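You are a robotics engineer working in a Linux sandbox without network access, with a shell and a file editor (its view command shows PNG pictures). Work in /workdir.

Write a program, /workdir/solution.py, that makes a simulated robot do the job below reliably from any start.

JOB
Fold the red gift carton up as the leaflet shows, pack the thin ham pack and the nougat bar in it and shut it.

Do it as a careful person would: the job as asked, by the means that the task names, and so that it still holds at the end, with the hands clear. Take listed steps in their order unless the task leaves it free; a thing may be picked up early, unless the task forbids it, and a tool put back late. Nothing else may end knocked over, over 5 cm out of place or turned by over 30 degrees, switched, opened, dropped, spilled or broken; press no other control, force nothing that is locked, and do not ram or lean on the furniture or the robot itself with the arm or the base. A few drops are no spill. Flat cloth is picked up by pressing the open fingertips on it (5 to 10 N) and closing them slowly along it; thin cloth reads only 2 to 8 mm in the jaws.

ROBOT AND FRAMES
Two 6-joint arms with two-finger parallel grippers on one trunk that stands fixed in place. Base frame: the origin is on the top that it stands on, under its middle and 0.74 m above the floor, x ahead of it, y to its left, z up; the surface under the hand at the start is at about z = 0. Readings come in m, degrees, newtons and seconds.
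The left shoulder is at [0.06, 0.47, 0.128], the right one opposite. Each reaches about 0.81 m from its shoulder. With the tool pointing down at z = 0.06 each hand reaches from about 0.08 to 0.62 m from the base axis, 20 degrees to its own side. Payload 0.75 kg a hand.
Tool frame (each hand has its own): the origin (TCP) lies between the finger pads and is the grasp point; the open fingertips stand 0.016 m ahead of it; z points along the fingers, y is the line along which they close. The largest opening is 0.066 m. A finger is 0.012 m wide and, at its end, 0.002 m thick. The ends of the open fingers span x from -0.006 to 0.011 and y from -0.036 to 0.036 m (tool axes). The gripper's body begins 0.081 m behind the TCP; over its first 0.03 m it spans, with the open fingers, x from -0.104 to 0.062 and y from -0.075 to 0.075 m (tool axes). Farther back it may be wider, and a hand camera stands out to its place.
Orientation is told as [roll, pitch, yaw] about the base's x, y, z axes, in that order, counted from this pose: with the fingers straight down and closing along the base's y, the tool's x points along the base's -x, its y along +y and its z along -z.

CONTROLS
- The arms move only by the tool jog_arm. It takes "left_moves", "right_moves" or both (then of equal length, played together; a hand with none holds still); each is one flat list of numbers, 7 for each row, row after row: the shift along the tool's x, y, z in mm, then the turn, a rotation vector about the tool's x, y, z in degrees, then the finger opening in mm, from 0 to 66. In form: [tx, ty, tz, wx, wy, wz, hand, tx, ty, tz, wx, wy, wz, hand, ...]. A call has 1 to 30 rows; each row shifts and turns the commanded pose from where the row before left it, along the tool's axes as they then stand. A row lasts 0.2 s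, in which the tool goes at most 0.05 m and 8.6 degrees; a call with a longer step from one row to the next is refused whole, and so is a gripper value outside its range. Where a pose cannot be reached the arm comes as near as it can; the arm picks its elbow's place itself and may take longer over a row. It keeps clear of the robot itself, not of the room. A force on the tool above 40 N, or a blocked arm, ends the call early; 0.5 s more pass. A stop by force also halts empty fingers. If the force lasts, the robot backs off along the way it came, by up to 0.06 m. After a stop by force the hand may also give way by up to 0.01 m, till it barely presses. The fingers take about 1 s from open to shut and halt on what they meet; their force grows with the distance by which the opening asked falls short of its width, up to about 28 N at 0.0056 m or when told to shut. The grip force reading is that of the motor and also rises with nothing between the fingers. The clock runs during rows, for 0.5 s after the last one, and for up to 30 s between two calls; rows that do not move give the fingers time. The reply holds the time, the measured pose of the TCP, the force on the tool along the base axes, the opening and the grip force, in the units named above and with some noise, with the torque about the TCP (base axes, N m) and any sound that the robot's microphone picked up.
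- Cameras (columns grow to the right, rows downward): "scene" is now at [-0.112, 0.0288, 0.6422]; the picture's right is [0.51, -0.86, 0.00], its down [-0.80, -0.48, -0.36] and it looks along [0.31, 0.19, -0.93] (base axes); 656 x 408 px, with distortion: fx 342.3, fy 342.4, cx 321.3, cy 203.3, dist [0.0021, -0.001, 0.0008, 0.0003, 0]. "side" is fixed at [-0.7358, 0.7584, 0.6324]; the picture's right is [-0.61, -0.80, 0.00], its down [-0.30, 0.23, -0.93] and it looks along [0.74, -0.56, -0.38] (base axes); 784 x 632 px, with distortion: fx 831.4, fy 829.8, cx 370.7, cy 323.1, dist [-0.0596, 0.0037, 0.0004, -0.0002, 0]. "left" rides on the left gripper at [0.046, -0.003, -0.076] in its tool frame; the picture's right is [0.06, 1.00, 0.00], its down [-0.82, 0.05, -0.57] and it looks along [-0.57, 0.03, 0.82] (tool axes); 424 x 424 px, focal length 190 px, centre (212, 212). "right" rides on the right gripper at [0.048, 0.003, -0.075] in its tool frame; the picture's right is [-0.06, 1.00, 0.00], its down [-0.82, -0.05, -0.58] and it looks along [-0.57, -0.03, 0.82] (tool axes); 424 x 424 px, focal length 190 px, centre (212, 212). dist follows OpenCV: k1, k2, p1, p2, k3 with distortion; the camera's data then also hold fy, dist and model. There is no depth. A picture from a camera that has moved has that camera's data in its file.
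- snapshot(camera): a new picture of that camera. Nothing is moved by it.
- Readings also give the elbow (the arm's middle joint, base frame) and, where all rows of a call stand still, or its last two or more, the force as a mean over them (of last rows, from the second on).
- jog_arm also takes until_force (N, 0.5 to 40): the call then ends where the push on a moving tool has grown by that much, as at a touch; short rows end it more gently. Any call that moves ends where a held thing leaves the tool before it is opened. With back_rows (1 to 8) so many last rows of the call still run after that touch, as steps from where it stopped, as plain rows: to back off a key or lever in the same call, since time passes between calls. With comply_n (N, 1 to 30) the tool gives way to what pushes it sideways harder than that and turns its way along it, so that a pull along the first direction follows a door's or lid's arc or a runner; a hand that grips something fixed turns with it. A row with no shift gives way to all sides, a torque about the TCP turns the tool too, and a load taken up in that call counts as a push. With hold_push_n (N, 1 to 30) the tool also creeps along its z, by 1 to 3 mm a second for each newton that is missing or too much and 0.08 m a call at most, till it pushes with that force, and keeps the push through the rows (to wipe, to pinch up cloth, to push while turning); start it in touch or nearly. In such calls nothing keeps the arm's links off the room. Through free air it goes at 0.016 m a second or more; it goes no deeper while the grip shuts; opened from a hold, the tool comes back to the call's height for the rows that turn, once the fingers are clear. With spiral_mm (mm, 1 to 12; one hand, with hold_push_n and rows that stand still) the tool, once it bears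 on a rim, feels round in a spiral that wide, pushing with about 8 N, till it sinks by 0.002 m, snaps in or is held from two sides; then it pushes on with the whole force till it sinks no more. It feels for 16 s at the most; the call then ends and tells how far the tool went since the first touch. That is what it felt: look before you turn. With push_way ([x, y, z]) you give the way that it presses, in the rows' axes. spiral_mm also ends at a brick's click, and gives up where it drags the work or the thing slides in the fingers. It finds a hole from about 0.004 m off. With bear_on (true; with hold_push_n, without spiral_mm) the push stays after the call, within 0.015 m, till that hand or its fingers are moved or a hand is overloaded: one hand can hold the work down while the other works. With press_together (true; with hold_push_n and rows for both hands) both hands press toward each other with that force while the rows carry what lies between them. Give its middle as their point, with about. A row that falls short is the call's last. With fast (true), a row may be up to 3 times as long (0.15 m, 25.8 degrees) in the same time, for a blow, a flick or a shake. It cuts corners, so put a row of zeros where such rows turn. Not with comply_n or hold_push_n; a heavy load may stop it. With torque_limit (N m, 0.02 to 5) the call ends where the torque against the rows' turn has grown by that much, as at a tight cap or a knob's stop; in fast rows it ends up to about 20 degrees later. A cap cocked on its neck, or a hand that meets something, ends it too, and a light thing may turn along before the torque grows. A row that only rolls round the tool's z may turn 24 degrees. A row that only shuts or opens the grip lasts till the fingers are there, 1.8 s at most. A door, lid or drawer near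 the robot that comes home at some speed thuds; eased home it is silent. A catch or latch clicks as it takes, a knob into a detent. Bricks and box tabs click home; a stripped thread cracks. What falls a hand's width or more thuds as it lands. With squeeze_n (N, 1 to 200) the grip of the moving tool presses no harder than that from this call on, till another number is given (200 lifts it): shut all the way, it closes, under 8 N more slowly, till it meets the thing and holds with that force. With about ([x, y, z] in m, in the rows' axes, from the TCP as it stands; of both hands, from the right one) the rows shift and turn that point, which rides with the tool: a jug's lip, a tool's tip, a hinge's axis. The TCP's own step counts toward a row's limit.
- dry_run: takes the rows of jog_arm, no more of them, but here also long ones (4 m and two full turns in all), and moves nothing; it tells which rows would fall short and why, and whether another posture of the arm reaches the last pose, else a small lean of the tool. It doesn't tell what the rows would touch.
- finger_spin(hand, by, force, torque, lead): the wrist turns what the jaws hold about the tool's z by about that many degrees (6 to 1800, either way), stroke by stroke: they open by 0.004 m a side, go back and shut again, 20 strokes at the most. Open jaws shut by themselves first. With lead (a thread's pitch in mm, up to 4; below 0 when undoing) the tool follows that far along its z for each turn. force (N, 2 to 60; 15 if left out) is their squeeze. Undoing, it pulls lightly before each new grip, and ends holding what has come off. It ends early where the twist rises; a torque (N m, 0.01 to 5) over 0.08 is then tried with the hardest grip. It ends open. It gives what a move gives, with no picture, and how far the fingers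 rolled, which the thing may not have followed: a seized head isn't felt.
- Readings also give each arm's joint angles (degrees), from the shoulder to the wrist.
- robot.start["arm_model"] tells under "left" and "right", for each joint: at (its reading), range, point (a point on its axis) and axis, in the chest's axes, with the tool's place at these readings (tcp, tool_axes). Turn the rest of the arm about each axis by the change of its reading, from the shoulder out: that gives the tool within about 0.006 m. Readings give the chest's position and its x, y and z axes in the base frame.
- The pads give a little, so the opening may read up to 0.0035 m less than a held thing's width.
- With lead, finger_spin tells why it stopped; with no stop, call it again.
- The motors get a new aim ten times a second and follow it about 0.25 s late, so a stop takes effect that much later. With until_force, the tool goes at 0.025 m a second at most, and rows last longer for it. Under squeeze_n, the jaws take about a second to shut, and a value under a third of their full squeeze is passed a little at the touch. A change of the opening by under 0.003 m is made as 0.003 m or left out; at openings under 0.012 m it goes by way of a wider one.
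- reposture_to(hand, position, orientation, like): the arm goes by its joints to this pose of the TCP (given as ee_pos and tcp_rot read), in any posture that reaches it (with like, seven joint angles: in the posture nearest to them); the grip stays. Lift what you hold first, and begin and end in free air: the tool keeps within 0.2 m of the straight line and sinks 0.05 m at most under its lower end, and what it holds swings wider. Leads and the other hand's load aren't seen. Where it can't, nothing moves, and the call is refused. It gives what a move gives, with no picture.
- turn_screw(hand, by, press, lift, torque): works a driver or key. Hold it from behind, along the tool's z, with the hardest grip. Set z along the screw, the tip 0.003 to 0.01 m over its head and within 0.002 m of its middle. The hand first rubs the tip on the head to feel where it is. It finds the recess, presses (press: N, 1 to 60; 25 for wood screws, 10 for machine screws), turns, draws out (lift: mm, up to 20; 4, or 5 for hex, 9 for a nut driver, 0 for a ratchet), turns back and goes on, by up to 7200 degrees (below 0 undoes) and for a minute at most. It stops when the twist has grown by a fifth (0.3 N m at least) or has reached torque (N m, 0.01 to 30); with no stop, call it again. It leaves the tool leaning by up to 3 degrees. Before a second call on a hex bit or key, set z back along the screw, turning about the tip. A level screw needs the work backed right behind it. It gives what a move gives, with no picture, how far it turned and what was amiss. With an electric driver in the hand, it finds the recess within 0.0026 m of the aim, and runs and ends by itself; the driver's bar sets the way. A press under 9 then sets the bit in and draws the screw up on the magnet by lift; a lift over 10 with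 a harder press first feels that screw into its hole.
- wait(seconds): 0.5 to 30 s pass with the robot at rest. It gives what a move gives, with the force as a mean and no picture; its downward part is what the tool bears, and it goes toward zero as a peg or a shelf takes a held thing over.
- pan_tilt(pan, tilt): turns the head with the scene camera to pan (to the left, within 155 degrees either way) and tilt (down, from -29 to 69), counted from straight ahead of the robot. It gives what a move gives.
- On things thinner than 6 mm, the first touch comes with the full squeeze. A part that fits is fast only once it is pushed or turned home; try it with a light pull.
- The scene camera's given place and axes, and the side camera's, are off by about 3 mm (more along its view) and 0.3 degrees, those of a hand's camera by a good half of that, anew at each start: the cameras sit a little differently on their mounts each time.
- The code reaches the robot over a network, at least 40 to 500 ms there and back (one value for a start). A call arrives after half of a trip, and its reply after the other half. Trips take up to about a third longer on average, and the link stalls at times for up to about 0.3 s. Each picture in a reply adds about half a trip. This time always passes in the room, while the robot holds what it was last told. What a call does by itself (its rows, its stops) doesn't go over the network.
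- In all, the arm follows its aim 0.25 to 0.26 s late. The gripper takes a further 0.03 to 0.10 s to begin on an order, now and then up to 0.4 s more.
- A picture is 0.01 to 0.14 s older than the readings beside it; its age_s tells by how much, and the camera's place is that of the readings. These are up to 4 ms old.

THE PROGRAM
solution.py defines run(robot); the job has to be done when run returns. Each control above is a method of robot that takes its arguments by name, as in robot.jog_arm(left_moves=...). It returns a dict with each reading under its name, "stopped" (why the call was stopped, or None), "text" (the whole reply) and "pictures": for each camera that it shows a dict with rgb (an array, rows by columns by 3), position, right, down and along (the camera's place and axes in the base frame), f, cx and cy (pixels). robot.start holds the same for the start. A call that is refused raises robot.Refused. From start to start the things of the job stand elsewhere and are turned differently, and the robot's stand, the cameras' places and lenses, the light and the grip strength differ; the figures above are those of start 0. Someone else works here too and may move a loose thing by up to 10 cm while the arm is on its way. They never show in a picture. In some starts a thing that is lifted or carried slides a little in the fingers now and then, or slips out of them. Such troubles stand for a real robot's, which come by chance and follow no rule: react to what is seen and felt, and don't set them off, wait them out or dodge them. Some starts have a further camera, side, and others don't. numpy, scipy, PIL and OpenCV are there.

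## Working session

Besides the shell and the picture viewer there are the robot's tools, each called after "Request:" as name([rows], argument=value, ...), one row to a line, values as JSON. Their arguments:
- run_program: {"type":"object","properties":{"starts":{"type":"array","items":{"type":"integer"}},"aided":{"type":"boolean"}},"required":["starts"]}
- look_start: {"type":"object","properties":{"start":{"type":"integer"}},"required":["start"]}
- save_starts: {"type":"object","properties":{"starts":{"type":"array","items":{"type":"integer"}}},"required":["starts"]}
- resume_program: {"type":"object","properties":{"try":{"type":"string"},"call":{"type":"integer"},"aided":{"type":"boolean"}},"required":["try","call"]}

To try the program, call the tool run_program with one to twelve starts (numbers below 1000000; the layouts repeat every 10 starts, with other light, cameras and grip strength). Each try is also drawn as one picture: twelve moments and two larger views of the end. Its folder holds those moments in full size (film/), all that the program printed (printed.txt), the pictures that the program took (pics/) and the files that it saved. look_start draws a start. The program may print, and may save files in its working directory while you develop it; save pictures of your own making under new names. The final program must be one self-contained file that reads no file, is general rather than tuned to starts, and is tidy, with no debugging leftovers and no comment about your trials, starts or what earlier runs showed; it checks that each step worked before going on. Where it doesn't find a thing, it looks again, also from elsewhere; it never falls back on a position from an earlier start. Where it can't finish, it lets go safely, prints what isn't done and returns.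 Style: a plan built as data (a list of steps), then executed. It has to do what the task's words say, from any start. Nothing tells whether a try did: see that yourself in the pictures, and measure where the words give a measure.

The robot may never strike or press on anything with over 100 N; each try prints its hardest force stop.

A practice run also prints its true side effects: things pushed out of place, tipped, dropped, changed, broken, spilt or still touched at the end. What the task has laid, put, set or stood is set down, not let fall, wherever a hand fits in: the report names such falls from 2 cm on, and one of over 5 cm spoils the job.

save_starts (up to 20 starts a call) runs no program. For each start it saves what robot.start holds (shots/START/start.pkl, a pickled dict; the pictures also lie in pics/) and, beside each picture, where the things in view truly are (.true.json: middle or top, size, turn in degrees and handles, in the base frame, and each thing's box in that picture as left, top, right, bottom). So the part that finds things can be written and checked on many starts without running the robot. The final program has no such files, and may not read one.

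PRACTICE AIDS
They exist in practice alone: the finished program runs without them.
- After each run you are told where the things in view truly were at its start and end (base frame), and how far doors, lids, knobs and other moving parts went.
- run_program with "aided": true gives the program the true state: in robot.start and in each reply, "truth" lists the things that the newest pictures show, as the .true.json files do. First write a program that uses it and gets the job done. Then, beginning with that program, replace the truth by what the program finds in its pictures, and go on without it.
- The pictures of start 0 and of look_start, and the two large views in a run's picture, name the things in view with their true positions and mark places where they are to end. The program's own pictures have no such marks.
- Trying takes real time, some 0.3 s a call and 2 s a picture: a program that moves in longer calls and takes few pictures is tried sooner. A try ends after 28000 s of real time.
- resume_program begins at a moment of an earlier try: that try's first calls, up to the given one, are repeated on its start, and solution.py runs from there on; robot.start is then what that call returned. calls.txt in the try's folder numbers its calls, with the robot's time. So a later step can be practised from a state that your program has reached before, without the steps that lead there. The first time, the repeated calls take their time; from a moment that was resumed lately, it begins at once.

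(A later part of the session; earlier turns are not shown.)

```bash
cd /workdir && cat src/a_motion.py
```

```text
"""Fold the gift carton, pack the ham and the nougat in it, and shut it.

Lengths are in mm, angles in degrees and forces in N unless a name says otherwise.
The carton's frame has its origin under the middle of the floor panel, x along the
long walls, y toward the lid and z up.
"""
import re
from copy import copy
from dataclasses import dataclass, replace

import cv2
import numpy as np
from scipy.optimize import least_squares
from scipy.spatial.transform import Rotation

LEFT, RIGHT = "left", "right"
OTHER = {LEFT: RIGHT, RIGHT: LEFT}
SIDE = {LEFT: -1, RIGHT: 1}


class Failed(Exception):
    """A step could not be carried out."""


# ---------------------------------------------------------------- geometry

def turn(x=0.0, y=0.0, z=0.0):
    """Matrix of a rotation vector in degrees."""
    return cv2.Rodrigues(np.radians([float(x), float(y), float(z)]))[0]


def turn_vector(matrix):
    return np.degrees(Rotation.from_matrix(matrix).as_rotvec())


def cos(angle):
    return np.cos(np.radians(angle))


def sin(angle):
    return np.sin(np.radians(angle))


def wrap(angle):
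    return (angle + 180.0) % 360.0 - 180.0


def azimuth(vector):
    return np.degrees(np.arctan2(vector[1], vector[0]))


def on_table(place, point=(0.0, 0.0, 0.0)):
    """Where a point of a thing at `place` (x, y, yaw) is."""
    return np.array([place[0], place[1], 0.0]) + np.asarray(point) @ turn(z=place[2]).T


def apart(place, other):
    """The distance and the angle between two places."""
    return np.hypot(place[0] - other[0], place[1] - other[1]), abs(wrap(place[2] - other[2]))


def aim(camera, lean=0.0, toward=0.0):
    """Tool axes: fingers down, the hand camera on the side `camera` (an azimuth),
    then the gripper's body leant by `lean` toward the azimuth `toward`."""
    return (turn(-lean * sin(toward), lean * cos(toward), 0) @ turn(z=camera)
            @ np.diag([1.0, -1.0, -1.0]))


def tilt(camera, out, front):
    """Tool axes with the gripper's body leant outward and toward the front."""
    return aim(camera, np.hypot(out, front), azimuth((out, -front)))


def rolled(roll, out):
    """Tool axes leant outward, the jaws' line then turned about the lid's hinge."""
    return turn(x=roll) @ aim(0, out, 0)


# ---------------------------------------------------------------- the arms

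SHOULDER = {LEFT: np.array([60.0, 470.0, 128.0]), RIGHT: np.array([60.0, -470.0, 128.0])}
UPPER_ARM, FOREARM, HAND_LENGTH = np.array([60.0, 0.0, 300.0]), 300.0, 199.7
FLANGE = np.array([[0.0, 0.0, 1.0], [0.0, 1.0, 0.0], [-1.0, 0.0, 0.0]])
POINTING_DOWN = np.diag([-1.0, 1.0, -1.0])
FINGERTIP = np.array([3.0, 0.0, 16.0])
OPEN = 66.0
JOINT_SIGN = {LEFT: np.array([-1, 1, 1, -1, 1, -1]), RIGHT: np.ones(6)}
JOINT_LOW = np.array([-172.0, -101.0, 22.0, -172.0, 8.0, -172.0])
JOINT_HIGH = np.array([172.0, 67.0, 175.0, 172.0, 123.0, 172.0])
STIFFNESS = np.radians([108.0, 250.0, 255.0, 53.0, 104.0, 25.0])   # N m per degree
FRICTION_LAG = np.array([0.31, 0.08, 0.48, 0.19, 0.12, 0.32])
LAG_PER_LOAD = np.array([0.0, 0.147, 0.0, 0.0, 0.0, 0.0])


def chain(hand, q):
    """Fingertip, tool axes, joint axes and joint places for the joint angles q."""
    waist = turn(z=q[0])
    upper = waist @ turn(y=q[1])
    fore = upper @ turn(y=q[2] - 90)
    rolled = fore @ turn(x=q[3])
    bent = rolled @ turn(y=q[4])
    axes = bent @ turn(x=q[5]) @ FLANGE
    shoulder = SHOULDER[hand]
    elbow = shoulder + upper @ UPPER_ARM
    wrist = elbow + fore[:, 0] * FOREARM
    tip = wrist + axes[:, 2] * HAND_LENGTH + axes @ FINGERTIP
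    joint_axes = np.array([waist[:, 2], waist[:, 1], waist[:, 1], fore[:, 0], rolled[:, 1], bent[:, 0]])
    return tip, axes, joint_axes, np.array([shoulder, shoulder, elbow, wrist, wrist, wrist])


def forward(hand, q):
    return chain(hand, q)[:2]


def inverse(hand, tip, axes):
    """The joint angles for a pose, with the elbow up and the wrist bent down; None if out of range."""
    wrist = tip - axes @ FINGERTIP - axes[:, 2] * HAND_LENGTH - SHOULDER[hand]
    upper = np.linalg.norm(UPPER_ARM)
    crook = np.degrees(np.arctan2(UPPER_ARM[0], UPPER_ARM[2]))
    stretch = (wrist @ wrist - upper ** 2 - FOREARM ** 2) / (2 * upper * FOREARM)
    if abs(stretch) > 1:
        return None
    bend = np.degrees(np.arccos(stretch))
    q0 = azimuth(wrist)
    q1 = np.degrees(np.arctan2(np.hypot(*wrist[:2]), wrist[2])
                    - np.arctan2(FOREARM * sin(bend), upper + FOREARM * stretch)) - crook
    q2 = bend + crook
    m = (turn(z=q0) @ turn(y=q1 + q2 - 90)).T @ axes @ FLANGE.T
    q = np.r_[q0, q1, q2, np.degrees([np.arctan2(m[1, 0], -m[2, 0]), np.arccos(np.clip(m[0, 0], -1, 1)),
                                      np.arctan2(m[0, 1], m[0, 2])])]
    return q if np.all(q > JOINT_LOW) and np.all(q < JOINT_HIGH) else None


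def nearest(hand, tip, axes, near, stride):
    """Joint angles within `stride` of `near` for a pose; at the arm's limits the tool's axes give a little."""
    def misses(q):
        reached, reached_axes = forward(hand, q)
        return np.r_[reached - tip, turn_vector(axes.T @ reached_axes) / 5]

    q = inverse(hand, tip, axes)
    if q is None or np.abs(q - near).max() > stride:
        low, high = np.maximum(JOINT_LOW, near - stride), np.minimum(JOINT_HIGH, near + stride)
        result = least_squares(misses, np.clip(near, low + 0.1, high - 0.1), bounds=(low, high), xtol=1e-3)
        if np.linalg.norm(result.fun) > 5:
            raise Failed(f"the {hand} hand cannot reach {tip.round()}")
        q = result.x
    return q


def joint_loads(hand, q, push):
    """Joint torques (N m): from the arm's own weight, and from pushing with the fingertip."""
    tip, axes, joint_axes, places = chain(hand, q)
    shoulder, elbow, wrist = places[0], places[2], places[3]
    centres = np.array([(shoulder + elbow) / 2, (elbow + wrist) / 2, wrist + 0.15 * (elbow - wrist),
                        wrist + 40 * axes[:, 2], tip - axes @ [28, 0, 121]])
    weights = np.array([3.98, 2.84, 1.99, 1.42, 3.41])
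    carried = np.arange(1, 6)[None, :] >= np.arange(6)[:, None]
    levers = np.cross(joint_axes[:, None], centres[None] - places[:, None]) / 1000
    return -(levers[..., 2] * carried) @ weights, np.cross(joint_axes, tip - places) @ push / 1000


@dataclass
class To:
    """A waypoint; what is left out stays as it was.

    With `jaw` (a direction) the point is that of the fingertip on that side, not the
    middle between the two. `push` is the force to bear on whatever is there. `free`
    goes there by the joints instead of along a straight line.
    """
    point: object = None
    axes: object = None
    gap: float = None
    push: object = None
    jaw: object = None
    speed: float = 130.0
    seconds: float = 0.0
    free: bool = False


class Arm:
    """One arm: its calibration, its aim, and the rows that take it to a new aim."""

    def __init__(self, hand, reading):
        self.hand = hand
        self.offset = np.zeros(6)       # true joint angles less the read ones
        self.gap = min(OPEN, 1000 * reading[hand + "_gripper_width"])
        self.adopt(reading)

    def read_pose(self, reading):
        axes = Rotation.from_euler("xyz", reading[self.hand + "_tcp_rot"], degrees=True).as_matrix()
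        axes = axes @ POINTING_DOWN
        return 1000 * np.array(reading[self.hand + "_ee_pos"]) + axes @ FINGERTIP, axes

    def read_joints(self, reading):
        coarse = np.delete(reading[self.hand + "_joint angles"], 2) * JOINT_SIGN[self.hand]
        fine = inverse(self.hand, *self.read_pose(reading))
        return coarse if fine is None or np.abs(fine - coarse).max() > 2 else fine

    def adopt(self, reading):
        """Take the measured pose as the aim, as the robot does after a stop."""
        self.q = self.read_joints(reading) + self.offset
        self.sent = self.read_pose(reading)
        self.lag, self.push = np.zeros(6), np.zeros(3)

    def command(self, q, push):
        """The pose to ask for so that the soft arm comes to q and pushes as wanted."""
        weight, pushing = joint_loads(self.hand, q, push)
        lag = (FRICTION_LAG + LAG_PER_LOAD * np.abs(weight)) * self.lag
        asked = q - self.offset + lag + (pushing - weight) / STIFFNESS
        return forward(self.hand, np.clip(asked, JOINT_LOW - 2, JOINT_HIGH + 2))

    def poses_to(self, tip, axes, gap, push, way):
        """The poses to ask for, one for each row, on the way to a new aim."""
        tip0, axes0 = forward(self.hand, self.q)
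        q0, gap0, push0 = self.q, self.gap, self.push
        twist = turn_vector(axes0.T @ axes)
        if way.free:
            goal = nearest(self.hand, tip, axes, q0, 360)
            change = np.abs(goal - q0)
            count = max(change[:3].sum() / 4, change[1:].sum() / 9, np.linalg.norm(twist) / 6)
        else:
            count = np.linalg.norm(twist) / min(7, way.speed / 8)
        count = max(count, np.linalg.norm(tip - tip0) / (0.2 * way.speed),
                    np.linalg.norm(push - push0) / 7, way.seconds / 0.2, 1)
        count = int(np.ceil(count - 1e-6))
        poses = []
        for share in np.arange(1, count + 1) / count:
            if way.free:
                q = q0 + share * (goal - q0)
            else:
                q = nearest(self.hand, tip0 + share * (tip - tip0), axes0 @ turn(*(share * twist)), self.q, 40)
            self.lag = np.clip(self.lag + (q - self.q) / 0.08, -1, 1)
            self.q, self.gap, self.push = q, gap0 + share * (gap - gap0), push0 + share * (push - push0)
            poses.append((*self.command(q, self.push), self.gap))
        return poses

    def row_toward(self, tip, axes, gap):
        """One row from the last pose sent toward this one, and whether it gets there."""
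        tip0, axes0 = self.sent
        centre0 = tip0 - axes0 @ FINGERTIP
        shift, twist = tip - axes @ FINGERTIP - centre0, turn_vector(axes0.T @ axes)
        count = int(max(np.linalg.norm(shift) / 49, np.linalg.norm(twist) / 8.5)) + 1
        axes = axes0 @ turn(*(twist / count))
        self.sent = centre0 + shift / count + axes @ FINGERTIP, axes
        return [round(float(value), 4) for value in (*(axes0.T @ shift / count), *(twist / count), gap)], count == 1


class Rig:
    """Both arms, moved in a frame on the table.

    In the carton's frame the left hand's waypoints are mirrored, so that +x is each
    hand's own side and one set of figures serves both ends of the carton.
    """

    def __init__(self, robot):
        self.robot = robot
        self.reading, self.clicks = robot.start, 0
        self.arms = {hand: Arm(hand, robot.start) for hand in SIDE}
        self.use_frame()

    def use_frame(self, place=(0.0, 0.0, 0.0), mirrored=False):
        self.origin = on_table(place)
        self.frame = {hand: turn(z=place[2]) @ np.diag([SIDE[hand] if mirrored else 1, 1, 1]) for hand in SIDE}

    def to_base(self, hand, point, axes):
        frame = self.frame[hand]
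        return self.origin + frame @ point, frame @ axes @ np.diag([1, round(np.linalg.det(frame)), 1])

    def to_frame(self, hand, point, axes):
        frame = self.frame[hand]
        return frame.T @ (point - self.origin), frame.T @ axes @ np.diag([1, round(np.linalg.det(frame)), 1])

    def pose(self, hand):
        """The middle between the fingertips and the tool's axes, by the latest reading."""
        arm = self.arms[hand]
        return self.to_frame(hand, *forward(hand, arm.read_joints(self.reading) + arm.offset))

    def width(self, hand):
        return 1000 * self.reading[hand + "_gripper_width"]

    def plan(self, hand, ways):
        """An arm as it is after the waypoints, and the poses that take it through them."""
        arm, poses = copy(self.arms[hand]), []
        for way in ways:
            tip, axes = self.to_frame(hand, *forward(hand, arm.q))
            axes = axes if way.axes is None else way.axes
            gap = arm.gap if way.gap is None else way.gap
            push = arm.push if way.push is None else self.frame[hand] @ np.array(way.push, float)
            if way.point is not None:
                tip = np.array(way.point, float)
                if way.jaw is not None:
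                    tip -= axes[:, 1] * np.sign(axes[:, 1] @ way.jaw) * gap / 2
            poses += arm.poses_to(*self.to_base(hand, tip, axes), gap, push, way)
        return arm, poses

    def can_move(self, hand, *ways):
        try:
            self.plan(hand, ways)
        except Failed:
            return False
        return True

    def move(self, hand, *ways, carrying=False, **options):
        """Play the waypoints. Card that leaves the fingers is no reason to stop, unless `carrying`."""
        arm, poses = self.plan(hand, ways)
        self.arms[hand], done = arm, 0
        while done < len(poses):
            rows, aims = [], []
            while done < len(poses) and len(aims) < 30:
                row, arrived = arm.row_toward(*poses[done])
                rows += row
                aims.append(done)
                done += arrived
            self.note(self.robot.jog_arm(**{hand + "_moves": rows}, **options))
            trouble = self.reading["stopped"] or "".join(re.findall(r"out of reach", self.reading["text"]))
            row = re.search(r"row (\d+).*left the tool", trouble)
            if row and not carrying:
                done = aims[min(int(row[1]), len(aims)) - 1]
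                self.send(OTHER[hand], *self.arms[OTHER[hand]].sent)
                self.send(hand, *poses[done][:2])
            elif trouble:
                self.anchor()
                raise Failed(f"a move ended early ({trouble.split(';')[0]})")

    def make_up(self, hand):
        """Push harder by what it takes to bring a hand that is held back to its aim."""
        arm = self.arms[hand]
        _, _, joint_axes, places = chain(hand, arm.q)
        tip, reached = forward(hand, arm.q)[0], forward(hand, arm.read_joints(self.reading) + arm.offset)[0]
        levers = np.radians(np.cross(joint_axes, tip - places))
        softness = levers.T @ (np.degrees(levers) / 1000 / STIFFNESS[:, None])
        extra = np.clip(np.linalg.solve(softness, tip - reached), -8, 8)
        self.move(hand, To(push=self.frame[hand].T @ (arm.push + extra), seconds=0.6))

    def note(self, reading):
        self.reading = reading
        self.clicks += len(re.findall(r"heard:.*click", reading["text"]))

    def pause(self, seconds):
        self.note(self.robot.wait(seconds=seconds))

    def send(self, hand, tip, axes):
        """Ask for a pose outright: a stop makes both arms forget the one that their rows count from."""
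        self.note(self.robot.reposture_to(
            hand=hand, position=list((tip - axes @ FINGERTIP) / 1000),
            orientation=list(Rotation.from_matrix(axes @ POINTING_DOWN).as_euler("xyz", degrees=True)),
            like=list(self.reading[hand + "_joint angles"])))
        self.arms[hand].sent = tip, axes

    def anchor(self):
        """Have both hands stay where they are."""
        for arm in self.arms.values():
            arm.adopt(self.reading)
        for hand, arm in self.arms.items():
            self.send(hand, *arm.command(arm.q, arm.push))

    def has_room(self, hand, point, axes):
        """Whether the hand gets straight to a pose without meeting the robot's own body."""
        arm, q = self.arms[hand], inverse(hand, *self.to_base(hand, np.array(point, float), axes))
        if q is None:
            return False
        (tip0, axes0), (tip, axes) = arm.sent, arm.command(q, arm.push)
        shift = axes0.T @ (tip - axes @ FINGERTIP - tip0) + FINGERTIP
        row = [float(value) for value in (*shift, *turn_vector(axes0.T @ axes), OPEN)]
        return "fall short" not in self.robot.dry_run(**{hand + "_moves": row})["text"]
```

```bash
cd /workdir && cat src/b_vision.py
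```

```text
# ---------------------------------------------------------------- pictures

TABLE_COLOUR, SHADED_CARD = (100, 76, 56), (60, 22, 22)
TABLE_RATIO, CARD_RATIO = 1.32, 2.4         # of red to green
CARD_REDNESS, GREY_REDNESS = 0.27, 0.065
BURNT = 247


def contrast(first, second):
    return (first - second) / (first + second + 10)


def tones(rgb):
    """Brightness, redness and yellowness, weighted so that each tells about as much."""
    red, green, blue = np.moveaxis(rgb, -1, 0)
    return np.dstack([0.3 * green, 200 * contrast(red, green), 180 * contrast(green, blue)])


class Picture:
    """A picture, balanced on the table's colour, with the place of its camera."""

    def __init__(self, data, gains=(1, 1, 1)):
        self.position = 1000 * np.array(data["position"])
        self.axes = Rotation.from_matrix(np.column_stack([data[k] for k in ("right", "down", "along")])).as_matrix()
        self.focal = np.array([data["f"], data.get("fy", data["f"])])
        self.centre = np.array([data["cx"], data["cy"]])
        self.distortion = data.get("dist", np.zeros(5))
        self.raw = cv2.GaussianBlur(data["rgb"].astype(np.float32), (0, 0), 0.7)
        rgb = self.raw * np.float32(gains)
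        red, green, blue = np.moveaxis(rgb, -1, 0)
        burnt, redness = self.raw[..., 0] > BURNT, contrast(red, green)
        wood = (redness > 0.07) & (redness < 0.22) & (green > 50) & ~burnt
        if wood.mean() > 0.02:
            red *= TABLE_RATIO / np.median(red[wood] / green[wood])
        # Where red is burnt out, card still differs from the table in being less yellow.
        cardlike = np.clip((blue / (green + 1) - 0.77) / 0.05, 0, 1) * (self.raw[..., 1] < 215)
        red[burnt] = np.maximum(red, green * (TABLE_RATIO + cardlike * (CARD_RATIO - TABLE_RATIO)))[burnt]
        redness = contrast(red, green)
        self.excess = red - TABLE_RATIO * green
        self.tones = tones(rgb)
        self.card = (redness > CARD_REDNESS).astype(np.float32)
        self.wood = ((redness > GREY_REDNESS) | burnt) * (1 - self.card)
        self.clear = np.maximum(self.wood, (green > 140) * (1 - self.card))

    def moved(self, shift, twist, pivot):
        """The same picture with its camera turned about a point and shifted."""
        picture, rotation = copy(self), turn(*twist)
        picture.position = pivot + rotation @ (self.position - pivot) + shift
        picture.axes = rotation @ self.axes
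        return picture

    def project(self, points):
        seen = (points - self.position) @ self.axes
        x, y = np.moveaxis(np.clip(seen[..., :2] / np.maximum(seen[..., 2:], 5), -8, 8), -1, 0)
        k1, k2, p1, p2, k3 = self.distortion
        r = np.minimum(x * x + y * y, 3)
        gain = 1 + r * (k1 + r * (k2 + r * k3))
        return self.centre + self.focal * np.stack([x * gain + 2 * p1 * x * y + p2 * (r + 2 * x * x),
                                                    y * gain + 2 * p2 * x * y + p1 * (r + 2 * y * y)], -1)

    def from_above(self, layer, middle, yaw, half, step):
        """A layer of the picture as it lies on a level plane round `middle`."""
        grid = np.meshgrid(np.arange(-half[0], half[0] + 0.01, step), np.arange(-half[1], half[1] + 0.01, step), [0.0])
        pixels = self.project(np.stack(grid, -1)[:, :, 0] @ turn(z=yaw).T + middle)
        return sample(layer, pixels)


def sample(layer, pixels):
    return cv2.remap(layer, pixels.astype(np.float32), None, cv2.INTER_LINEAR)


def colour_gains(data):
    """The gains for red, green and blue that give the table its usual colour in a camera's pictures."""
    picture = Picture(data)
    colours = picture.from_above(picture.raw, (325, 0, 0), 0, (135, 600), 6).reshape(-1, 3)
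    colours = colours[colours[:, 1] > 10]
    if len(colours) > 100:
        colours = colours[(colours[:, 0] > 0.6 * np.percentile(colours[:, 0], 75)) & (colours[:, 0] < BURNT)]
    if len(colours) < 100:
        return np.ones(3)
    ratios = colours[:, 0] / colours[:, 1]
    colour = np.median(colours[np.abs(ratios / np.percentile(ratios, 25) - 1.04) < 0.1], 0)
    balance = np.clip(np.divide(TABLE_COLOUR, colour) * colour[1] / TABLE_COLOUR[1], 0.7, 1.4)
    return balance * np.clip(colour[1], 70, 115) / colour[1]


def overlap(image, template):
    return cv2.matchTemplate(image, template, cv2.TM_CCORR)


def likeness(image, template):
    """Correlation with the template, marked down where the pattern is much fainter."""
    strength = cv2.matchTemplate(image, template, cv2.TM_CCOEFF) / np.sum((template - template.mean((0, 1))) ** 2)
    return cv2.matchTemplate(image, template, cv2.TM_CCOEFF_NORMED) * np.clip(strength / 0.6, 0, 1)


def search(picture, layer, template, step, middle, reach, yaws, match):
    """Score and place (x, y, yaw) of the best match of a template seen from above.

    `reach` is one figure, or one for along the template and one for across it.
    """
    reach = step * np.ceil(np.divide(reach, step))
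    half = reach + step * (np.array(template.shape[1::-1]) - 1) / 2
    best = (-np.inf, None)
    for yaw in yaws:
        _, score, _, peak = cv2.minMaxLoc(match(picture.from_above(layer, middle, yaw, half, step), template))
        if score > best[0]:
            spot = middle[:2] + turn(z=yaw)[:2, :2] @ (step * np.array(peak) - reach)
            best = score, np.array([*spot, wrap(yaw)])
    return best


# ---------------------------------------------------------------- the carton

CARD = 3.0
MIDDLE = np.array([0.0, 45.0, 0.0])     # of the flat blank


def lay_out_panels():
    """Each panel's parent, a point and the axis of its hinge, and its outline on the flat blank."""
    def whole(half):
        return half + [(-x, y) for x, y in reversed(half)]

    panels = {
        "floor": (None, (0, 43.5), (-1, 0), whole([(85.6, -43.5), (85.6, 43.5)])),
        "front": ("floor", (0, -43.5), (-1, 0),
                  whole([(3, -86), (8.5, -90), (11, -96.4), (82.3, -96.4), (82.3, -43.5)])),
        "back": (None, (0, 43.5), (1, 0), whole([(82.3, 43.5), (82.3, 96.5)])),
        "lid": ("back", (0, 96.5), (1, 0), whole([(74.3, 96.5), (74.3, 180.3)])),
        "tuck": ("lid", (0, 180.3), (1, 0),
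                 whole([(69.8, 180.3), (69.8, 206), (68.2, 213), (64.5, 219.5), (57, 225.5), (45, 228)])),
    }
    ear = [(82.3, 47), (118, 47), (122.2, 52), (122.2, 78.5), (97, 93.8), (82.3, 95)]
    wing = [(74.3, 99), (82.8, 101), (90.8, 104.5), (98.5, 110.5), (108.5, 120.8), (118.5, 135.5),
            (118.3, 158.8), (74.3, 174.5)]
    for hand, side in SIDE.items():
        for name, parent, outline in (
                ("front ear", "front", [(x, -y) for x, y in ear]), ("back ear", "back", ear), ("wing", "lid", wing),
                ("outer wall", "floor", [(85.6, -45), (138.7, -45), (138.7, 45), (85.6, 45)]),
                ("wall top", f"{hand} outer wall", [(138.7, -41), (145.5, -41), (145.5, 41), (138.7, 41)]),
                ("inner wall", f"{hand} wall top", [(145.5, -41), (196.8, -37.8), (196.8, 37.8), (145.5, 41)])):
            panels[f"{hand} {name}"] = (parent, (side * outline[0][0], 0), (0, -side),
                                        [(side * x, y) for x, y in outline])
    return panels


PANELS = lay_out_panels()
PLACE = ("x", "y", "yaw")
SPREADS = {"x": 6, "y": 6, "yaw": 3, "front": 2, "back": 4, "lid": 8, "tuck": 8, "left wing": 5, "right wing": 5}
FAIR_FIT, GOOD_FIT = 0.6, 0.75
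CAMERA = ("shift x", "shift y", "shift z", "twist x", "twist y", "twist z")


def flat_blank(place):
    """A shape: the carton's place, the angle at each panel's hinge, and a correction of the camera."""
    return {**dict.fromkeys((*PANELS, *CAMERA), 0.0), **dict(zip(PLACE, place))}


def place_of(shape):
    return np.array([shape[key] for key in PLACE])


def rim(outline):
    """Points along an outline, each with a second one a millimetre farther out."""
    corners = np.array(outline, float)
    edges = np.roll(corners, -1, 0) - corners
    sense = np.sign(np.sum(corners[:, 0] * edges[:, 1] - corners[:, 1] * edges[:, 0]))
    points = []
    for corner, edge in zip(corners, edges):
        length = np.linalg.norm(edge)
        count, along = int(length / 5) + 1, edge / length
        for share in (np.arange(count) + 0.5) / count:
            points.append(corner + share * edge + [[0, 0], [sense * along[1], -sense * along[0]], along])
    return np.array(points)


RIMS = {name: rim(panel[3]) for name, panel in PANELS.items()}


def faces(shape, picture, outlines):
    """Where the given points of each panel lie, on the face that looks toward the camera."""
    poses, found = {None: (turn(z=shape["yaw"]), np.array([shape["x"], shape["y"], 0.0]))}, []
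    for name, (parent, point, axis, _) in PANELS.items():
        rotation, origin = poses[parent]
        hinge, pivot = turn(axis[0] * shape[name], axis[1] * shape[name]), np.array([*point, CARD / 2])
        rotation, origin = poses[name] = rotation @ hinge, origin + rotation @ (pivot - hinge @ pivot)
        upper = rotation[:, 2] @ (picture.position - origin) > CARD / 2
        found.append(outlines[name] @ rotation[:, :2].T + origin + rotation[:, 2] * CARD * upper)
    return found


def silhouette(shape, picture, scale=1):
    mask = np.zeros(np.multiply(picture.card.shape, scale), np.uint8)
    for face in faces(shape, picture, {name: np.array(panel[3]) for name, panel in PANELS.items()}):
        cv2.fillPoly(mask, [np.round(8 * scale * picture.project(face)).astype(np.int32)], 1, shift=3)
    return mask


def agreement(shape, picture):
    """Card less bare table within the shape's silhouette, in square millimetres."""
    pixel = np.linalg.norm(picture.position - [shape["x"], shape["y"], 0]) / picture.focal[0]
    return pixel ** 2 * np.sum(silhouette(shape, picture) * (picture.card - picture.clear))


def corrected(picture, shape):
    change = np.array([shape[key] for key in CAMERA])
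    return picture.moved(change[:3], change[3:], picture.position)


def find_edges(shape, picture, reach):
    """For the rim points on the silhouette: index, normal, and the nearest edge of red card.

    Also gives how many of them aren't hidden by a hand.
    """
    picture = corrected(picture, shape)
    points = np.concatenate(faces(shape, picture, RIMS))
    at, outward, along = np.moveaxis(picture.project(points), 1, 0)
    normal = (along - at) @ [[0, -1], [1, 0]]
    normal /= np.linalg.norm(normal, axis=1, keepdims=True) + 1e-9
    normal *= np.sign(np.sum(normal * (outward - at), 1, keepdims=True))
    scale = 4
    inside = sample(silhouette(shape, picture, scale).astype(np.float32),
                    scale * (at[:, None] + normal[:, None] * np.array([-3, -1.5, 0.6, 2, 4])[:, None]))
    chosen = np.flatnonzero((inside[:, :2].min(1) > 0.5) & (inside[:, 2:].max(1) < 0.5))
    if len(chosen) == 0:
        return chosen, normal[chosen], at[chosen], 0
    at, normal = at[chosen], normal[chosen]
    steps = np.arange(-reach, reach + 0.1, 0.5)

    def profile(layer, shift):
        return sample(layer, at[:, None] + normal[:, None] * (steps[:, None] + shift))

    fall = profile(picture.excess, -1) - profile(picture.excess, 1)
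    likely = fall * (profile(picture.card, -2) > 0.5) * (profile(picture.clear, 3) + profile(picture.clear, 4) > 1)
    likely[:, 1:-1] *= fall[:, 1:-1] >= np.maximum(fall[:, :-2], fall[:, 2:])
    peak = np.argmax((likely * np.exp(-(steps / reach / 1.5) ** 2))[:, 1:-1], 1) + 1
    rows = np.arange(len(peak))
    before, top, after = (fall[rows, peak + i] for i in (-1, 0, 1))
    good = likely[rows, peak] > 6
    offset = steps[peak] + 0.25 * (before - after) / np.minimum(before - 2 * top + after, -1e-6)
    known = picture.card + picture.clear
    in_view = np.minimum(profile(known, -2), profile(known, 4))[:, len(steps) // 2] > 0.9
    return chosen[good], normal[good], (at + normal * offset[:, None])[good], np.sum(in_view | good)


def fit(shape, pictures, spreads, reaches=(7, 4, 2.5, 2)):
    """Fit the figures named in `spreads` to the carton's outline.

    Gives the new shape, the number of rim points that lie on an edge, and their share
    of those in view.
    """
    def changed(steps):
        return {**shape, **{key: shape[key] + step * spreads[key] for key, step in zip(spreads, steps)}}

    def misses(steps):
        trial, found = changed(steps), []
        for picture, (chosen, normal, edge, _) in zip(pictures, edges):
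            picture = corrected(picture, trial)
            points = np.concatenate(faces(trial, picture, RIMS))[chosen, 0]
            found.append(np.sum((picture.project(points) - edge) * normal, 1))
        return np.concatenate(found)

    steps = np.zeros(len(spreads))
    for reach in reaches:
        edges = [find_edges(changed(steps), picture, reach) for picture in pictures]
        for _ in range(3):
            miss = misses(steps)
            slopes = np.array([(misses(steps + 0.01 * unit) - miss) / 0.01 for unit in np.eye(len(steps))])
            weighted = slopes / (1 + (4 * miss / reach) ** 2)
            steps -= np.linalg.solve(weighted @ slopes.T + np.eye(len(steps)), weighted @ miss + steps)
    on_edge = np.sum(np.abs(misses(steps)) < 1)
    return changed(steps), on_edge, on_edge / max(1, sum(edge[3] for edge in edges))


def fit_carton(shape, pictures, loose):
    """How well the carton fits near `shape`, and its shape; each hinge in `loose` may be at any of its angles."""
    for hinge, angles in loose.items():
        angle = max(angles, key=lambda angle: sum(agreement({**shape, hinge: angle}, p) for p in pictures)
                    - 2 * abs(angle - shape[hinge]))
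        shape = {**shape, hinge: angle}
    shape, points, share = fit(shape, pictures, {**SPREADS, **dict.fromkeys(loose, 8)})
    return share * (points > 45), shape


def find_carton(shape, picture, reach, turning, step=5.0):
    """The shape shifted by up to `reach` and turned by up to `turning` to where it fits best."""
    middle, best = np.array([shape["x"], shape["y"], CARD]), (-np.inf, None)
    for yaw in shape["yaw"] + np.arange(-turning, turning + 1, 5):
        mask = silhouette({**shape, "yaw": yaw}, picture).astype(np.float32)
        template = picture.from_above(mask, middle, 0, (280, 280), step)
        score, spot = search(picture, picture.card - picture.clear, template, step, middle, reach, [0], overlap)
        if score > best[0]:
            best = score, {**shape, "x": spot[0], "y": spot[1], "yaw": wrap(yaw)}
    return best[1]


# ---------------------------------------------------------------- the goods

@dataclass(frozen=True)
class Goods:
    """A thing to pack: its size, and its top as coloured patches (x from, x to, y from, y to)."""
    name: str
    size: tuple
    patches: tuple

    def template(self, step, ground):
        half = step * np.round((np.array(self.size[:2]) / 2 + 8) / step)
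        x, y = np.meshgrid(np.arange(-half[0], half[0] + 0.01, step / 4), np.arange(-half[1], half[1] + 0.01, step / 4))
        image = np.full((*x.shape, 3), ground, np.float32)
        for (x0, x1, y0, y1), colour in self.patches:
            image[(x > x0) & (x < x1) & (y > y0) & (y < y1)] = colour
        return tones(cv2.GaussianBlur(image, (0, 0), 3)[::4, ::4])

    def find(self, picture, middle, reach, yaws, step, ground=TABLE_COLOUR):
        """Score and place of the best likeness round `middle`, a point at the height of its top."""
        return search(picture, picture.tones, self.template(step, ground), step, np.array(middle, float), reach, yaws,
                      likeness)


HAM = Goods("ham pack", (110, 38, 17), (((-55, 55, -18, 18), (135, 55, 55)), ((-53, 53, 12, 18), (195, 175, 150)),
                                        ((-24, 12, -14, 12), (55, 50, 45))))
NOUGAT = Goods("nougat bar", (115, 34, 16), (((-57, 57, -17, 17), (205, 195, 170)),
                                             ((-57, -27, -17, 17), (55, 100, 55)), ((-18, 51, -9, 11), (175, 145, 125))))
```

```bash
cd /workdir && cat src/c_cell.py src/f_plan.py; cat dv.py
```

```text
# ---------------------------------------------------------------- arms and cameras together

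SCENE = "scene"
WORK_PLACE = np.array([300.0, 0.0, -88.0])
LOOKOUTS = (((230, -40, 260), aim(0, 15, 0)), ((450, -20, 230), aim(-90, 5, -90)), ((250, -130, 240), aim(0)))


class Cell(Rig):
    """The arms, the cameras with their calibration, and what is known of the carton."""

    def __init__(self, robot):
        super().__init__(robot)
        self.mounts = {}
        for hand, arm in self.arms.items():
            tip, axes = arm.read_pose(robot.start)
            picture = Picture(robot.start["pictures"][hand])
            self.mounts[hand] = axes.T @ (picture.position - tip), axes.T @ picture.axes
        self.camera_errors = {camera: np.zeros(6) for camera in (LEFT, RIGHT, SCENE)}
        self.gains = {camera: colour_gains(robot.start["pictures"][camera]) for camera in self.camera_errors}
        self.shape = None                   # the carton as it was last seen
        self.folds = {}                     # the angles that its hinges are taken to have
        self.locked = set()                 # the hinges that can move no more
        self.holds = dict.fromkeys(SIDE)    # where each hand holds it down
        self.places = {}                    # where the goods were last seen

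    def camera_pose(self, hand, q, error):
        tip, axes = forward(hand, q)
        offset, mount = self.mounts[hand]
        return tip + axes @ (offset + error[:3]), axes @ turn(*error[3:]) @ mount

    def picture(self, camera):
        """A new picture, with its camera where calibration puts it."""
        picture = Picture(self.robot.snapshot(camera=camera)["pictures"][camera], self.gains[camera])
        error = self.camera_errors[camera]
        if camera == SCENE:
            return picture.moved(error[:3], error[3:], picture.position)
        arm, (offset, mount) = self.arms[camera], self.mounts[camera]
        axes = picture.axes @ mount.T
        read = arm.read_joints(self.reading)
        joints = inverse(camera, picture.position - axes @ offset, axes)
        picture.joints = read if joints is None else joints
        picture.position, picture.axes = self.camera_pose(camera, picture.joints + arm.offset, error)
        return picture

    def look(self, loose=None, cameras=(SCENE,)):
        """Find the carton anew, and let waypoints count from it; each hinge in `loose` may be at any of its angles."""
        shape = {**flat_blank(place_of(self.shape)), **self.folds}
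        if shape["back"] < 30 and not any(spot and spot.on_floor for spot in self.holds.values()):
            shape.update(floor=shape["back"], back=0)       # it rests on the lid, with the floor in the air
        pictures = [self.picture(camera) for camera in cameras]
        loose = loose or {}
        all_loose = {hinge: shape[hinge] + np.arange(-100, 41, 10) for hinge in self.folds if hinge not in self.locked}
        all_loose.update(loose)
        share, found = fit_carton(shape, pictures, loose)
        for reach, turning, hinges in ((0, 0, all_loose), (150, 45, loose), (150, 45, all_loose), (300, 180, loose)):
            if share < GOOD_FIT:
                start = find_carton(shape, pictures[0], reach, turning)
                share, found = max((share, found), fit_carton(start, pictures, hinges), key=lambda result: result[0])
        if share < FAIR_FIT:
            raise Failed("the carton isn't seen in the shape that it should have")
        self.shape = found
        self.use_carton_frame()
        return found

    def use_carton_frame(self):
        self.use_frame(place_of(self.shape), mirrored=True)

    def park(self, hand):
        """Take a hand that is in free air up and out to its own side."""
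        self.use_frame(WORK_PLACE, mirrored=True)
        tip, _ = self.pose(hand)
        self.move(hand, To((*tip[:2], max(tip[2], 110)), push=(0, 0, 0)), To((340, 10, 190), aim(0, 15, 0), free=True))
        if self.shape:
            self.use_carton_frame()

    def survey(self):
        """Pictures of the whole table, one after another: the head's, then the hands' from above."""
        yield self.picture(SCENE)
        for hand in SIDE:
            for point, axes in LOOKOUTS:
                self.use_frame(WORK_PLACE, mirrored=True)
                self.move(hand, To(point, axes, OPEN, free=True), To(seconds=0.4))
                picture = self.picture(hand)
                self.park(hand)
                yield picture


# ---------------------------------------------------------------- finding the blank, and calibration

# Views of the flat blank: the camera's side, the hand's lean, where it leans, the distance.
VIEWS = ((90, 25, -60, 240), (90, 20, 60, 240), (45, 40, -45, 230), (0, 35, 45, 250), (0, 50, 0, 270),
         (-60, 40, -45, 280), (-90, 55, 25, 260), (-110, 50, 0, 300), (-120, 25, -60, 300))
SIGHT = np.array([-0.28, 0.0, 0.96])    # the hand camera's best line of sight, in the tool's axes


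def find_blank(cell, attempt):
    cell.robot.pan_tilt(pan=0, tilt=58)
    cell.anchor()
    for hand in SIDE:
        cell.park(hand)
    for picture in cell.survey():
        share, shape = fit_carton(find_carton(flat_blank((250, 0, 0)), picture, 400, 180), [picture], {})
        if share > FAIR_FIT:
            cell.shape = shape
            return
    raise Failed("the flat carton isn't seen")


def sight_blank(cell, hand, views, swing):
    """Joint angles, and the camera's place and axes in the blank's frame, for each view in reach."""
    blank = flat_blank(place_of(cell.shape))
    middle = on_table(place_of(blank), MIDDLE)
    outward = SIDE[hand] * (SHOULDER[hand] + [200, 0, 0] - middle)
    cell.use_frame((*middle[:2], azimuth(outward) + swing), mirrored=True)
    sightings = []
    for camera, lean, toward, distance in views:
        axes = aim(camera, lean, toward)
        tip = [20, -10, 0] - axes @ (distance * SIGHT + cell.mounts[hand][0])
        wrist = cell.to_base(hand, tip - 215 * axes[:, 2], axes)[0]
        ways = To(tip, axes, OPEN, free=True), To(seconds=0.4)
        if wrist[0] > 480 or np.linalg.norm((wrist - SHOULDER[hand])[:2]) < 130 or not cell.can_move(hand, *ways):
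            continue
        cell.move(hand, *ways)
        picture = cell.picture(hand)
        shape, points, share = fit(find_carton(blank, picture, 70, 10), [picture],
                                   dict(zip(CAMERA, (15, 15, 15, 4, 4, 4))), (20, 12, 7, 4, 2.5, 2))
        if points > 100 and share > 0.65:
            seen, rotation = corrected(picture, shape), turn(z=-shape["yaw"])
            sightings.append((picture.joints, rotation @ (seen.position - on_table(place_of(shape))),
                              rotation @ seen.axes))
    cell.park(hand)
    return sightings


def calibrate(cell, attempt, views, least):
    """Find the joints' offsets and the cameras' errors from views of the flat blank."""
    before = place_of(cell.look())
    sightings = {hand: sight_blank(cell, hand, VIEWS if attempt else views, 15 * sin(90 * attempt)) for hand in SIDE}
    picture = cell.picture(SCENE)
    if max(apart(place_of(cell.look()), before)) > 2 or min(map(len, sightings.values())) < max(1, least - attempt):
        raise Failed("too few steady views of the blank")
    arm_spreads = [3, 3, 3, 3, 3, 3, 2, 2, 2, 0.2, 0.2, 0.2]
    spreads = np.array([4, 4, 0.5, *arm_spreads, *arm_spreads])

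    def misses(steps):
        figures, found = steps * spreads, [steps]
        place = before + figures[:3]
        for hand, errors in zip(SIDE, figures[3:].reshape(2, 12)):
            for joints, position, axes in sightings[hand]:
                model_position, model_axes = cell.camera_pose(hand, joints + errors[:6], errors[6:])
                position, axes = on_table(place, position), turn(z=place[2]) @ axes
                found += [(position - model_position + (axes - model_axes) @ [0, -60, 170]) / 0.7,
                          turn_vector(axes @ model_axes.T) / 0.2]
        return np.concatenate(found)

    result = least_squares(misses, np.zeros(len(spreads)), loss="soft_l1", f_scale=2)
    if np.median(np.abs(result.fun[len(spreads):])) > 2:
        raise Failed("the views of the blank don't agree")
    figures = result.x * spreads
    for hand, errors in zip(SIDE, figures[3:].reshape(2, 12)):
        arm = cell.arms[hand]
        arm.q, arm.offset, cell.camera_errors[hand] = arm.q + errors[:6] - arm.offset, errors[:6], errors[6:]
    cell.shape = flat_blank(before + figures[:3])
    shape, _, _ = fit(cell.shape, [picture], dict(zip(CAMERA, (3, 3, 4, 0.3, 0.3, 0.3))))
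    cell.camera_errors[SCENE] = cell.camera_errors[SCENE] + [shape[key] for key in CAMERA]
    cell.use_carton_frame()


# ---------------------------------------------------------------- the plan

ATTEMPTS = 5
PLAN = [
    ("find the blank", find_blank, ()),
    ("calibrate roughly", calibrate, (VIEWS[::2], 2)),
    ("put the nougat bar aside", put_aside, (NOUGAT,)),
    ("put the ham pack aside", put_aside, (HAM,)),
    ("slide the blank between the arms", slide_blank, ()),
    ("calibrate finely", calibrate, (VIEWS, 5)),
    ("crease the back wall's hinge", crease_back_hinge, (RIGHT,)),
    ("raise the front wall", raise_front_wall, (RIGHT,)),
    ("raise the back wall", raise_back_wall, (RIGHT,)),
    ("fold the right back ear in", fold_ear, (RIGHT, "back")),
    ("fold the right front ear in", fold_ear, (RIGHT, "front")),
    ("lift the right end flap", lift_end_flap, (RIGHT,)),
    ("close the right end", close_end, (RIGHT, ON_FLOOR_END)),
    ("lean the lid back", bend_lid, (LEFT, (-34, 0), (-11, 0))),
    ("fold the left back ear in", fold_ear, (LEFT, "back")),
    ("fold the left front ear in", fold_ear, (LEFT, "front")),
    ("lift the left end flap", lift_end_flap, (LEFT,)),
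    ("close the left end", close_end, (LEFT, ON_END_WALL)),
    ("fold the left wing", fold_wing, (LEFT,)),
    ("fold the right wing", fold_wing, (RIGHT,)),
    ("fold the tuck flap", bend_lid, (RIGHT, (-80, 98), (-38, 50))),
    ("pack the ham", pack, (HAM, CARD)),
    ("pack the nougat", pack, (NOUGAT, CARD + HAM.size[2])),
    ("shut the lid", shut_lid, (RIGHT,)),
]


def withdraw(cell):
    """Let go with both hands, from wherever they are, and take them clear."""
    for hand in sorted(SIDE, key=lambda hand: cell.holds[hand] is not None):
        try:
            if cell.holds[hand]:
                cell.use_carton_frame()
                release(cell, hand)
            else:
                tip, axes = cell.pose(hand)
                cell.arms[hand].gap = min(OPEN, cell.width(hand) + 10) * (cell.width(hand) > 1)
                cell.move(hand, To(push=SLACK, seconds=0.8), squeeze_n=FIRM)
                if tip[2] < 150:
                    cell.move(hand, To(tip - 60 * axes[:, 2] + (0, 0, 10), speed=80))
            cell.park(hand)
        except (Failed, cell.robot.Refused) as trouble:
            print(f"The {hand} hand didn't get clear: {trouble}.")


def carry_out(cell, name, action, arguments):
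    for attempt in range(ATTEMPTS):
        try:
            action(cell, attempt, *arguments)
            return True
        except (Failed, cell.robot.Refused) as trouble:
            print(f"Attempt {attempt + 1} to {name} failed: {trouble}.")
            withdraw(cell)
    return False


def run(robot):
    cell = Cell(robot)
    for index, step in enumerate(PLAN):
        if not carry_out(cell, *step):
            print("Not done: " + "; ".join(name for name, _, _ in PLAN[index:]) + ".")
            return
    withdraw(cell)
    print("The carton is folded, packed and shut.")


# ================= DEV AIDS
import builtins, pickle, sys, base64, time, traceback
_LOG=open('log.txt','w')
def print(*a,**k): builtins.print(*a,file=_LOG,flush=True)
np.set_printoptions(precision=1,suppress=True,linewidth=200)
SHORT={'front':'F','back':'B','lid':'lid','tuck':'tuck'}; TRUE={'front wall':'F','back wall':'B','lid':'lid','tuck flap':'tuck'}
for s_ in ('left','right'):
    for n_,k_ in (('front ear','fe'),('back ear','be'),('outer wall','o'),('wall top','t'),('inner wall','i'),('wing','w')):
        SHORT[s_+' '+n_]=TRUE[s_+' '+n_.replace('wing','lid wing')]=s_[0].upper()+k_
CFG=dict(stop=99,watch=(),cams=('scene',),state=None,calls=0)
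class Proxy:
    def __init__(s,robot): s.r=robot; s.start=robot.start; s.Refused=robot.Refused; s.calls=CFG['calls']; s.T={}; s.ang={}; s.t=robot.start.get('time_s',0); s.place=None; s.snaps=0; s.take(robot.start)
    def take(s,r):
        for t in r.get('truth') or []: s.T[t['name'].replace('red gift carton ','')]=t
        s.t=r.get('time_s',s.t)
    def __getattr__(s,name):
        def call(**k):
            s.calls+=1; s.snaps+=name=='snapshot'; r=getattr(s.r,name)(**k); s.take(r)
            x=[l for l in r['text'].split('\n') if l and not l.startswith(('left_','right_','chest','head','time_s')) and 'joints allow' not in l and 'stops so' not in l] if name not in ('snapshot','dry_run') else []
            if name=='dry_run' and 'fall short' in r['text']: print('      dry',r['text'][:230].replace('\n',' '))
            if x: print('      !!',s.t,name,where(),*x,'| stopped' if r.get('stopped') else '')
            return r
        return call
    def where(s,name):
        t=s.T.get(name); return None if t is None else np.array([t['centre'][0]*1000,t['centre'][1]*1000,t['yaw']])
    def news(s):
        o=''
        for n,k in TRUE.items():
            if n in s.T and abs(s.T[n]['now']-s.ang.get(k,0))>1.5: s.ang[k]=s.T[n]['now']; o+=f' {k}={s.ang[k]:.0f}'
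        pl=s.where('red gift carton')
        if pl is not None:
            if s.place is None or np.abs(rel(pl,s.place)).max()>1.5:
                if s.place is not None: o+=f' moved{rel(pl,s.place)}'
                s.place=pl
            if s.T['red gift carton']['tilt']>1.5: o+=f" tilt={s.T['red gift carton']['tilt']}"
        return o
def watched(): return DEV['step'] in CFG['watch'] and DEV.get('on',True)
def rel(a,b): return np.r_[turn(z=-b[2])[:2,:2]@(a-b)[:2],wrap(a[2]-b[2])]
def where(n=2):
    f=sys._getframe(1); o=[]
    while f and len(o)<n:
        if f.f_code.co_name not in ('call','move','where','_look','_move','_fit','look','pause','carry_out','run','<genexpr>','<listcomp>','<dictcomp>','_find','_check','_picture'): o.append(f'{f.f_code.co_name}:{f.f_lineno}')
        if f.f_code.co_name=='carry_out': break
        f=f.f_back
    return '<'.join(o)
_o=dict(look=Cell.look,move=Rig.move,fit=fit,find=Goods.find); DEV=dict(step=0,fit=None,cell=None)
def _fit(*a,**k): r=_o['fit'](*a,**k); DEV['fit']=r[1:]; return r
def _look(s,loose=None,*a,**k):
    R=s.robot
    try: sh=_o['look'](s,loose,*a,**k)
    except Failed: print(f'   look[{R.t} c{R.calls}] {where()} FAILED fit={DEV["fit"]}',R.news()); raise
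    pl=R.where('red gift carton'); e=f'err{rel(place_of(sh),pl)}' if pl is not None else f'at{place_of(sh)}'
    print(f'   look[{R.t} c{R.calls}] {where()} {e} n{DEV["fit"][0]}/{DEV["fit"][1]:.2f}',*(f'~{SHORT.get(k,k)}:{sh[k]:.0f}' for k in dict.fromkeys(['back','lid',*(loose or {})]) if abs(sh[k])>3 or k in (loose or {})),R.news())
    return sh
def _move(s,hand,*ways,**k):
    n=CFG.get('split')
    if n and watched() and len(ways)>n and where(1).split(':')[0] not in ('hold','release','rest','park'):
        for i in range(0,len(ways),n): _move(s,hand,*ways[i:i+n],**k)
        return
    _o['move'](s,hand,*ways,**k); R=s.robot; tg=s.to_frame(hand,*forward(hand,s.arms[hand].q))[0]; o=''
    if watched() and where(1).split(':')[0] not in ('release','rest','park','withdraw'):
        for c in CFG['cams']: R.snapshot(camera=hand if c=='hand' else c)
        o=R.news()
    a=s.arms[hand]; TRK.append((hand,DEV['step'],where(1),a.q-a.offset,a.read_joints(s.reading),a.lag.copy(),a.push.copy(),np.array(s.reading[hand+'_wrist_force']))); pickle.dump(TRK,open('trk.pkl','wb'))
    h=OTHER[hand]
    if s.holds[h]: o+=f" |H e{(s.pose(h)[0]-s.to_frame(h,*forward(h,s.arms[h].q))[0]).round()} F{np.linalg.norm(s.reading[h+'_wrist_force']):.0f}"
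    print(f"      mv[{R.t} c{R.calls}] {where()} {hand[0]} to{tg.round()} e{s.pose(hand)[0]-tg} F{(s.frame[hand].T@np.array(s.reading[hand+'_wrist_force'])).round()} w{s.width(hand):.1f}",o)
def _find(s,picture,middle,reach,*a):
    score,place=_o['find'](s,picture,middle,reach,*a); R=DEV['cell'].robot; t=R.where({'ham pack':'thin ham pack'}.get(s.name,s.name))
    print(f'   find[c{R.calls}] {where(1)} {s.name} r{reach} {score:.2f} at{place}',f'err{rel(place,t)}' if t is not None and place is not None else ''); return score,place
_o['picture']=Cell.picture; _o['check']=check_fold; PICS=[]; TRK=[]
def _picture(s,camera):
    p=_o['picture'](s,camera); R=s.robot; R.news_ang={k:R.T[n]['now'] for n,k in TRUE.items() if n in R.T}
    PICS.append(dict(n=R.snaps,cam=camera,step=DEV['step'],where=where(3),position=p.position,axes=p.axes,joints=getattr(p,'joints',None),shape=s.shape,folds=dict(s.folds),true=R.news_ang,place=R.where('red gift carton'),call=R.calls)); pickle.dump(PICS,open('pics.pkl','wb')); return p
def _check(cell,*a,**k):
    if CFG.get('hands'): [cell.picture(h) for h in SIDE if not cell.holds[h]]
    return _o['check'](cell,*a,**k)
Cell.picture=_picture; check_fold=_check
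Cell.look=_look; Rig.move=_move; fit=_fit; Goods.find=_find
_HOLDS={k:v for k,v in globals().items() if isinstance(v,Hold)}
def _dump(c):
    d=dict(vars(c)); d.pop('robot'); d['arms']={h:dict(vars(a)) for h,a in c.arms.items()}; d['reading']={k:v for k,v in c.reading.items() if k not in ('pictures','truth','arm_model')}
    d['holds']={h:next((k for k,v in _HOLDS.items() if v is s),None) for h,s in c.holds.items()}; d['places']={g.name:p for g,p in c.places.items()}
    return pickle.dumps(d)
def _load(robot,blob):
    d=pickle.loads(blob); c=Cell.__new__(Cell); vars(c).update(d); c.robot=robot; c.arms={}
    for h,v in d['arms'].items(): c.arms[h]=Arm.__new__(Arm); vars(c.arms[h]).update(v)
    c.holds={h:_HOLDS.get(k) for h,k in d['holds'].items()}; c.places={g:d['places'][g.name] for g in (HAM,NOUGAT) if g.name in d['places']}
    return c
def run(robot):
    if CFG.get('states'): _,name,calls,blob=min(CFG['states'],key=lambda s:abs(s[0]+.5-robot.start['time_s'])); CFG.update(state=(name,blob),calls=calls)
    R=Proxy(robot); first=0; states={}; t0=time.process_time()
    if CFG['state']: name,blob=CFG['state']; cell=_load(R,base64.b64decode(blob)); first=[s[0] for s in PLAN].index(name)
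    else: cell=Cell(R)
    DEV['cell']=cell; globals()['ATTEMPTS']=CFG.get('attempts',ATTEMPTS)
    try:
        for i,step in enumerate(PLAN):
            if i<first: continue
            states[i]=(step[0],R.calls,_dump(cell)); pickle.dump(states,open('states.pkl','wb')); DEV['step']=i
            if i>CFG['stop'] or i>=first+CFG.get('steps',99): print('STOP'); return
            print(f'{i} {step[0]} [{R.t} c{R.calls} cpu{time.process_time()-t0:.0f}]')
            if 'hook' in CFG: CFG['hook'](cell,i)
            if not carry_out(cell,*step): print('NOT DONE from',step[0]); builtins.print('NOT DONE',step[0]); return
            if step[1] is calibrate: print('   off',*(a.offset for a in cell.arms.values()),*cell.camera_errors.values())
        withdraw(cell); R.snapshot(camera='scene'); R.news(); print('DONE',R.t,{k:round(v) for k,v in R.ang.items()})
    except Exception: print('CRASH',traceback.format_exc()); builtins.print('CRASH')
```

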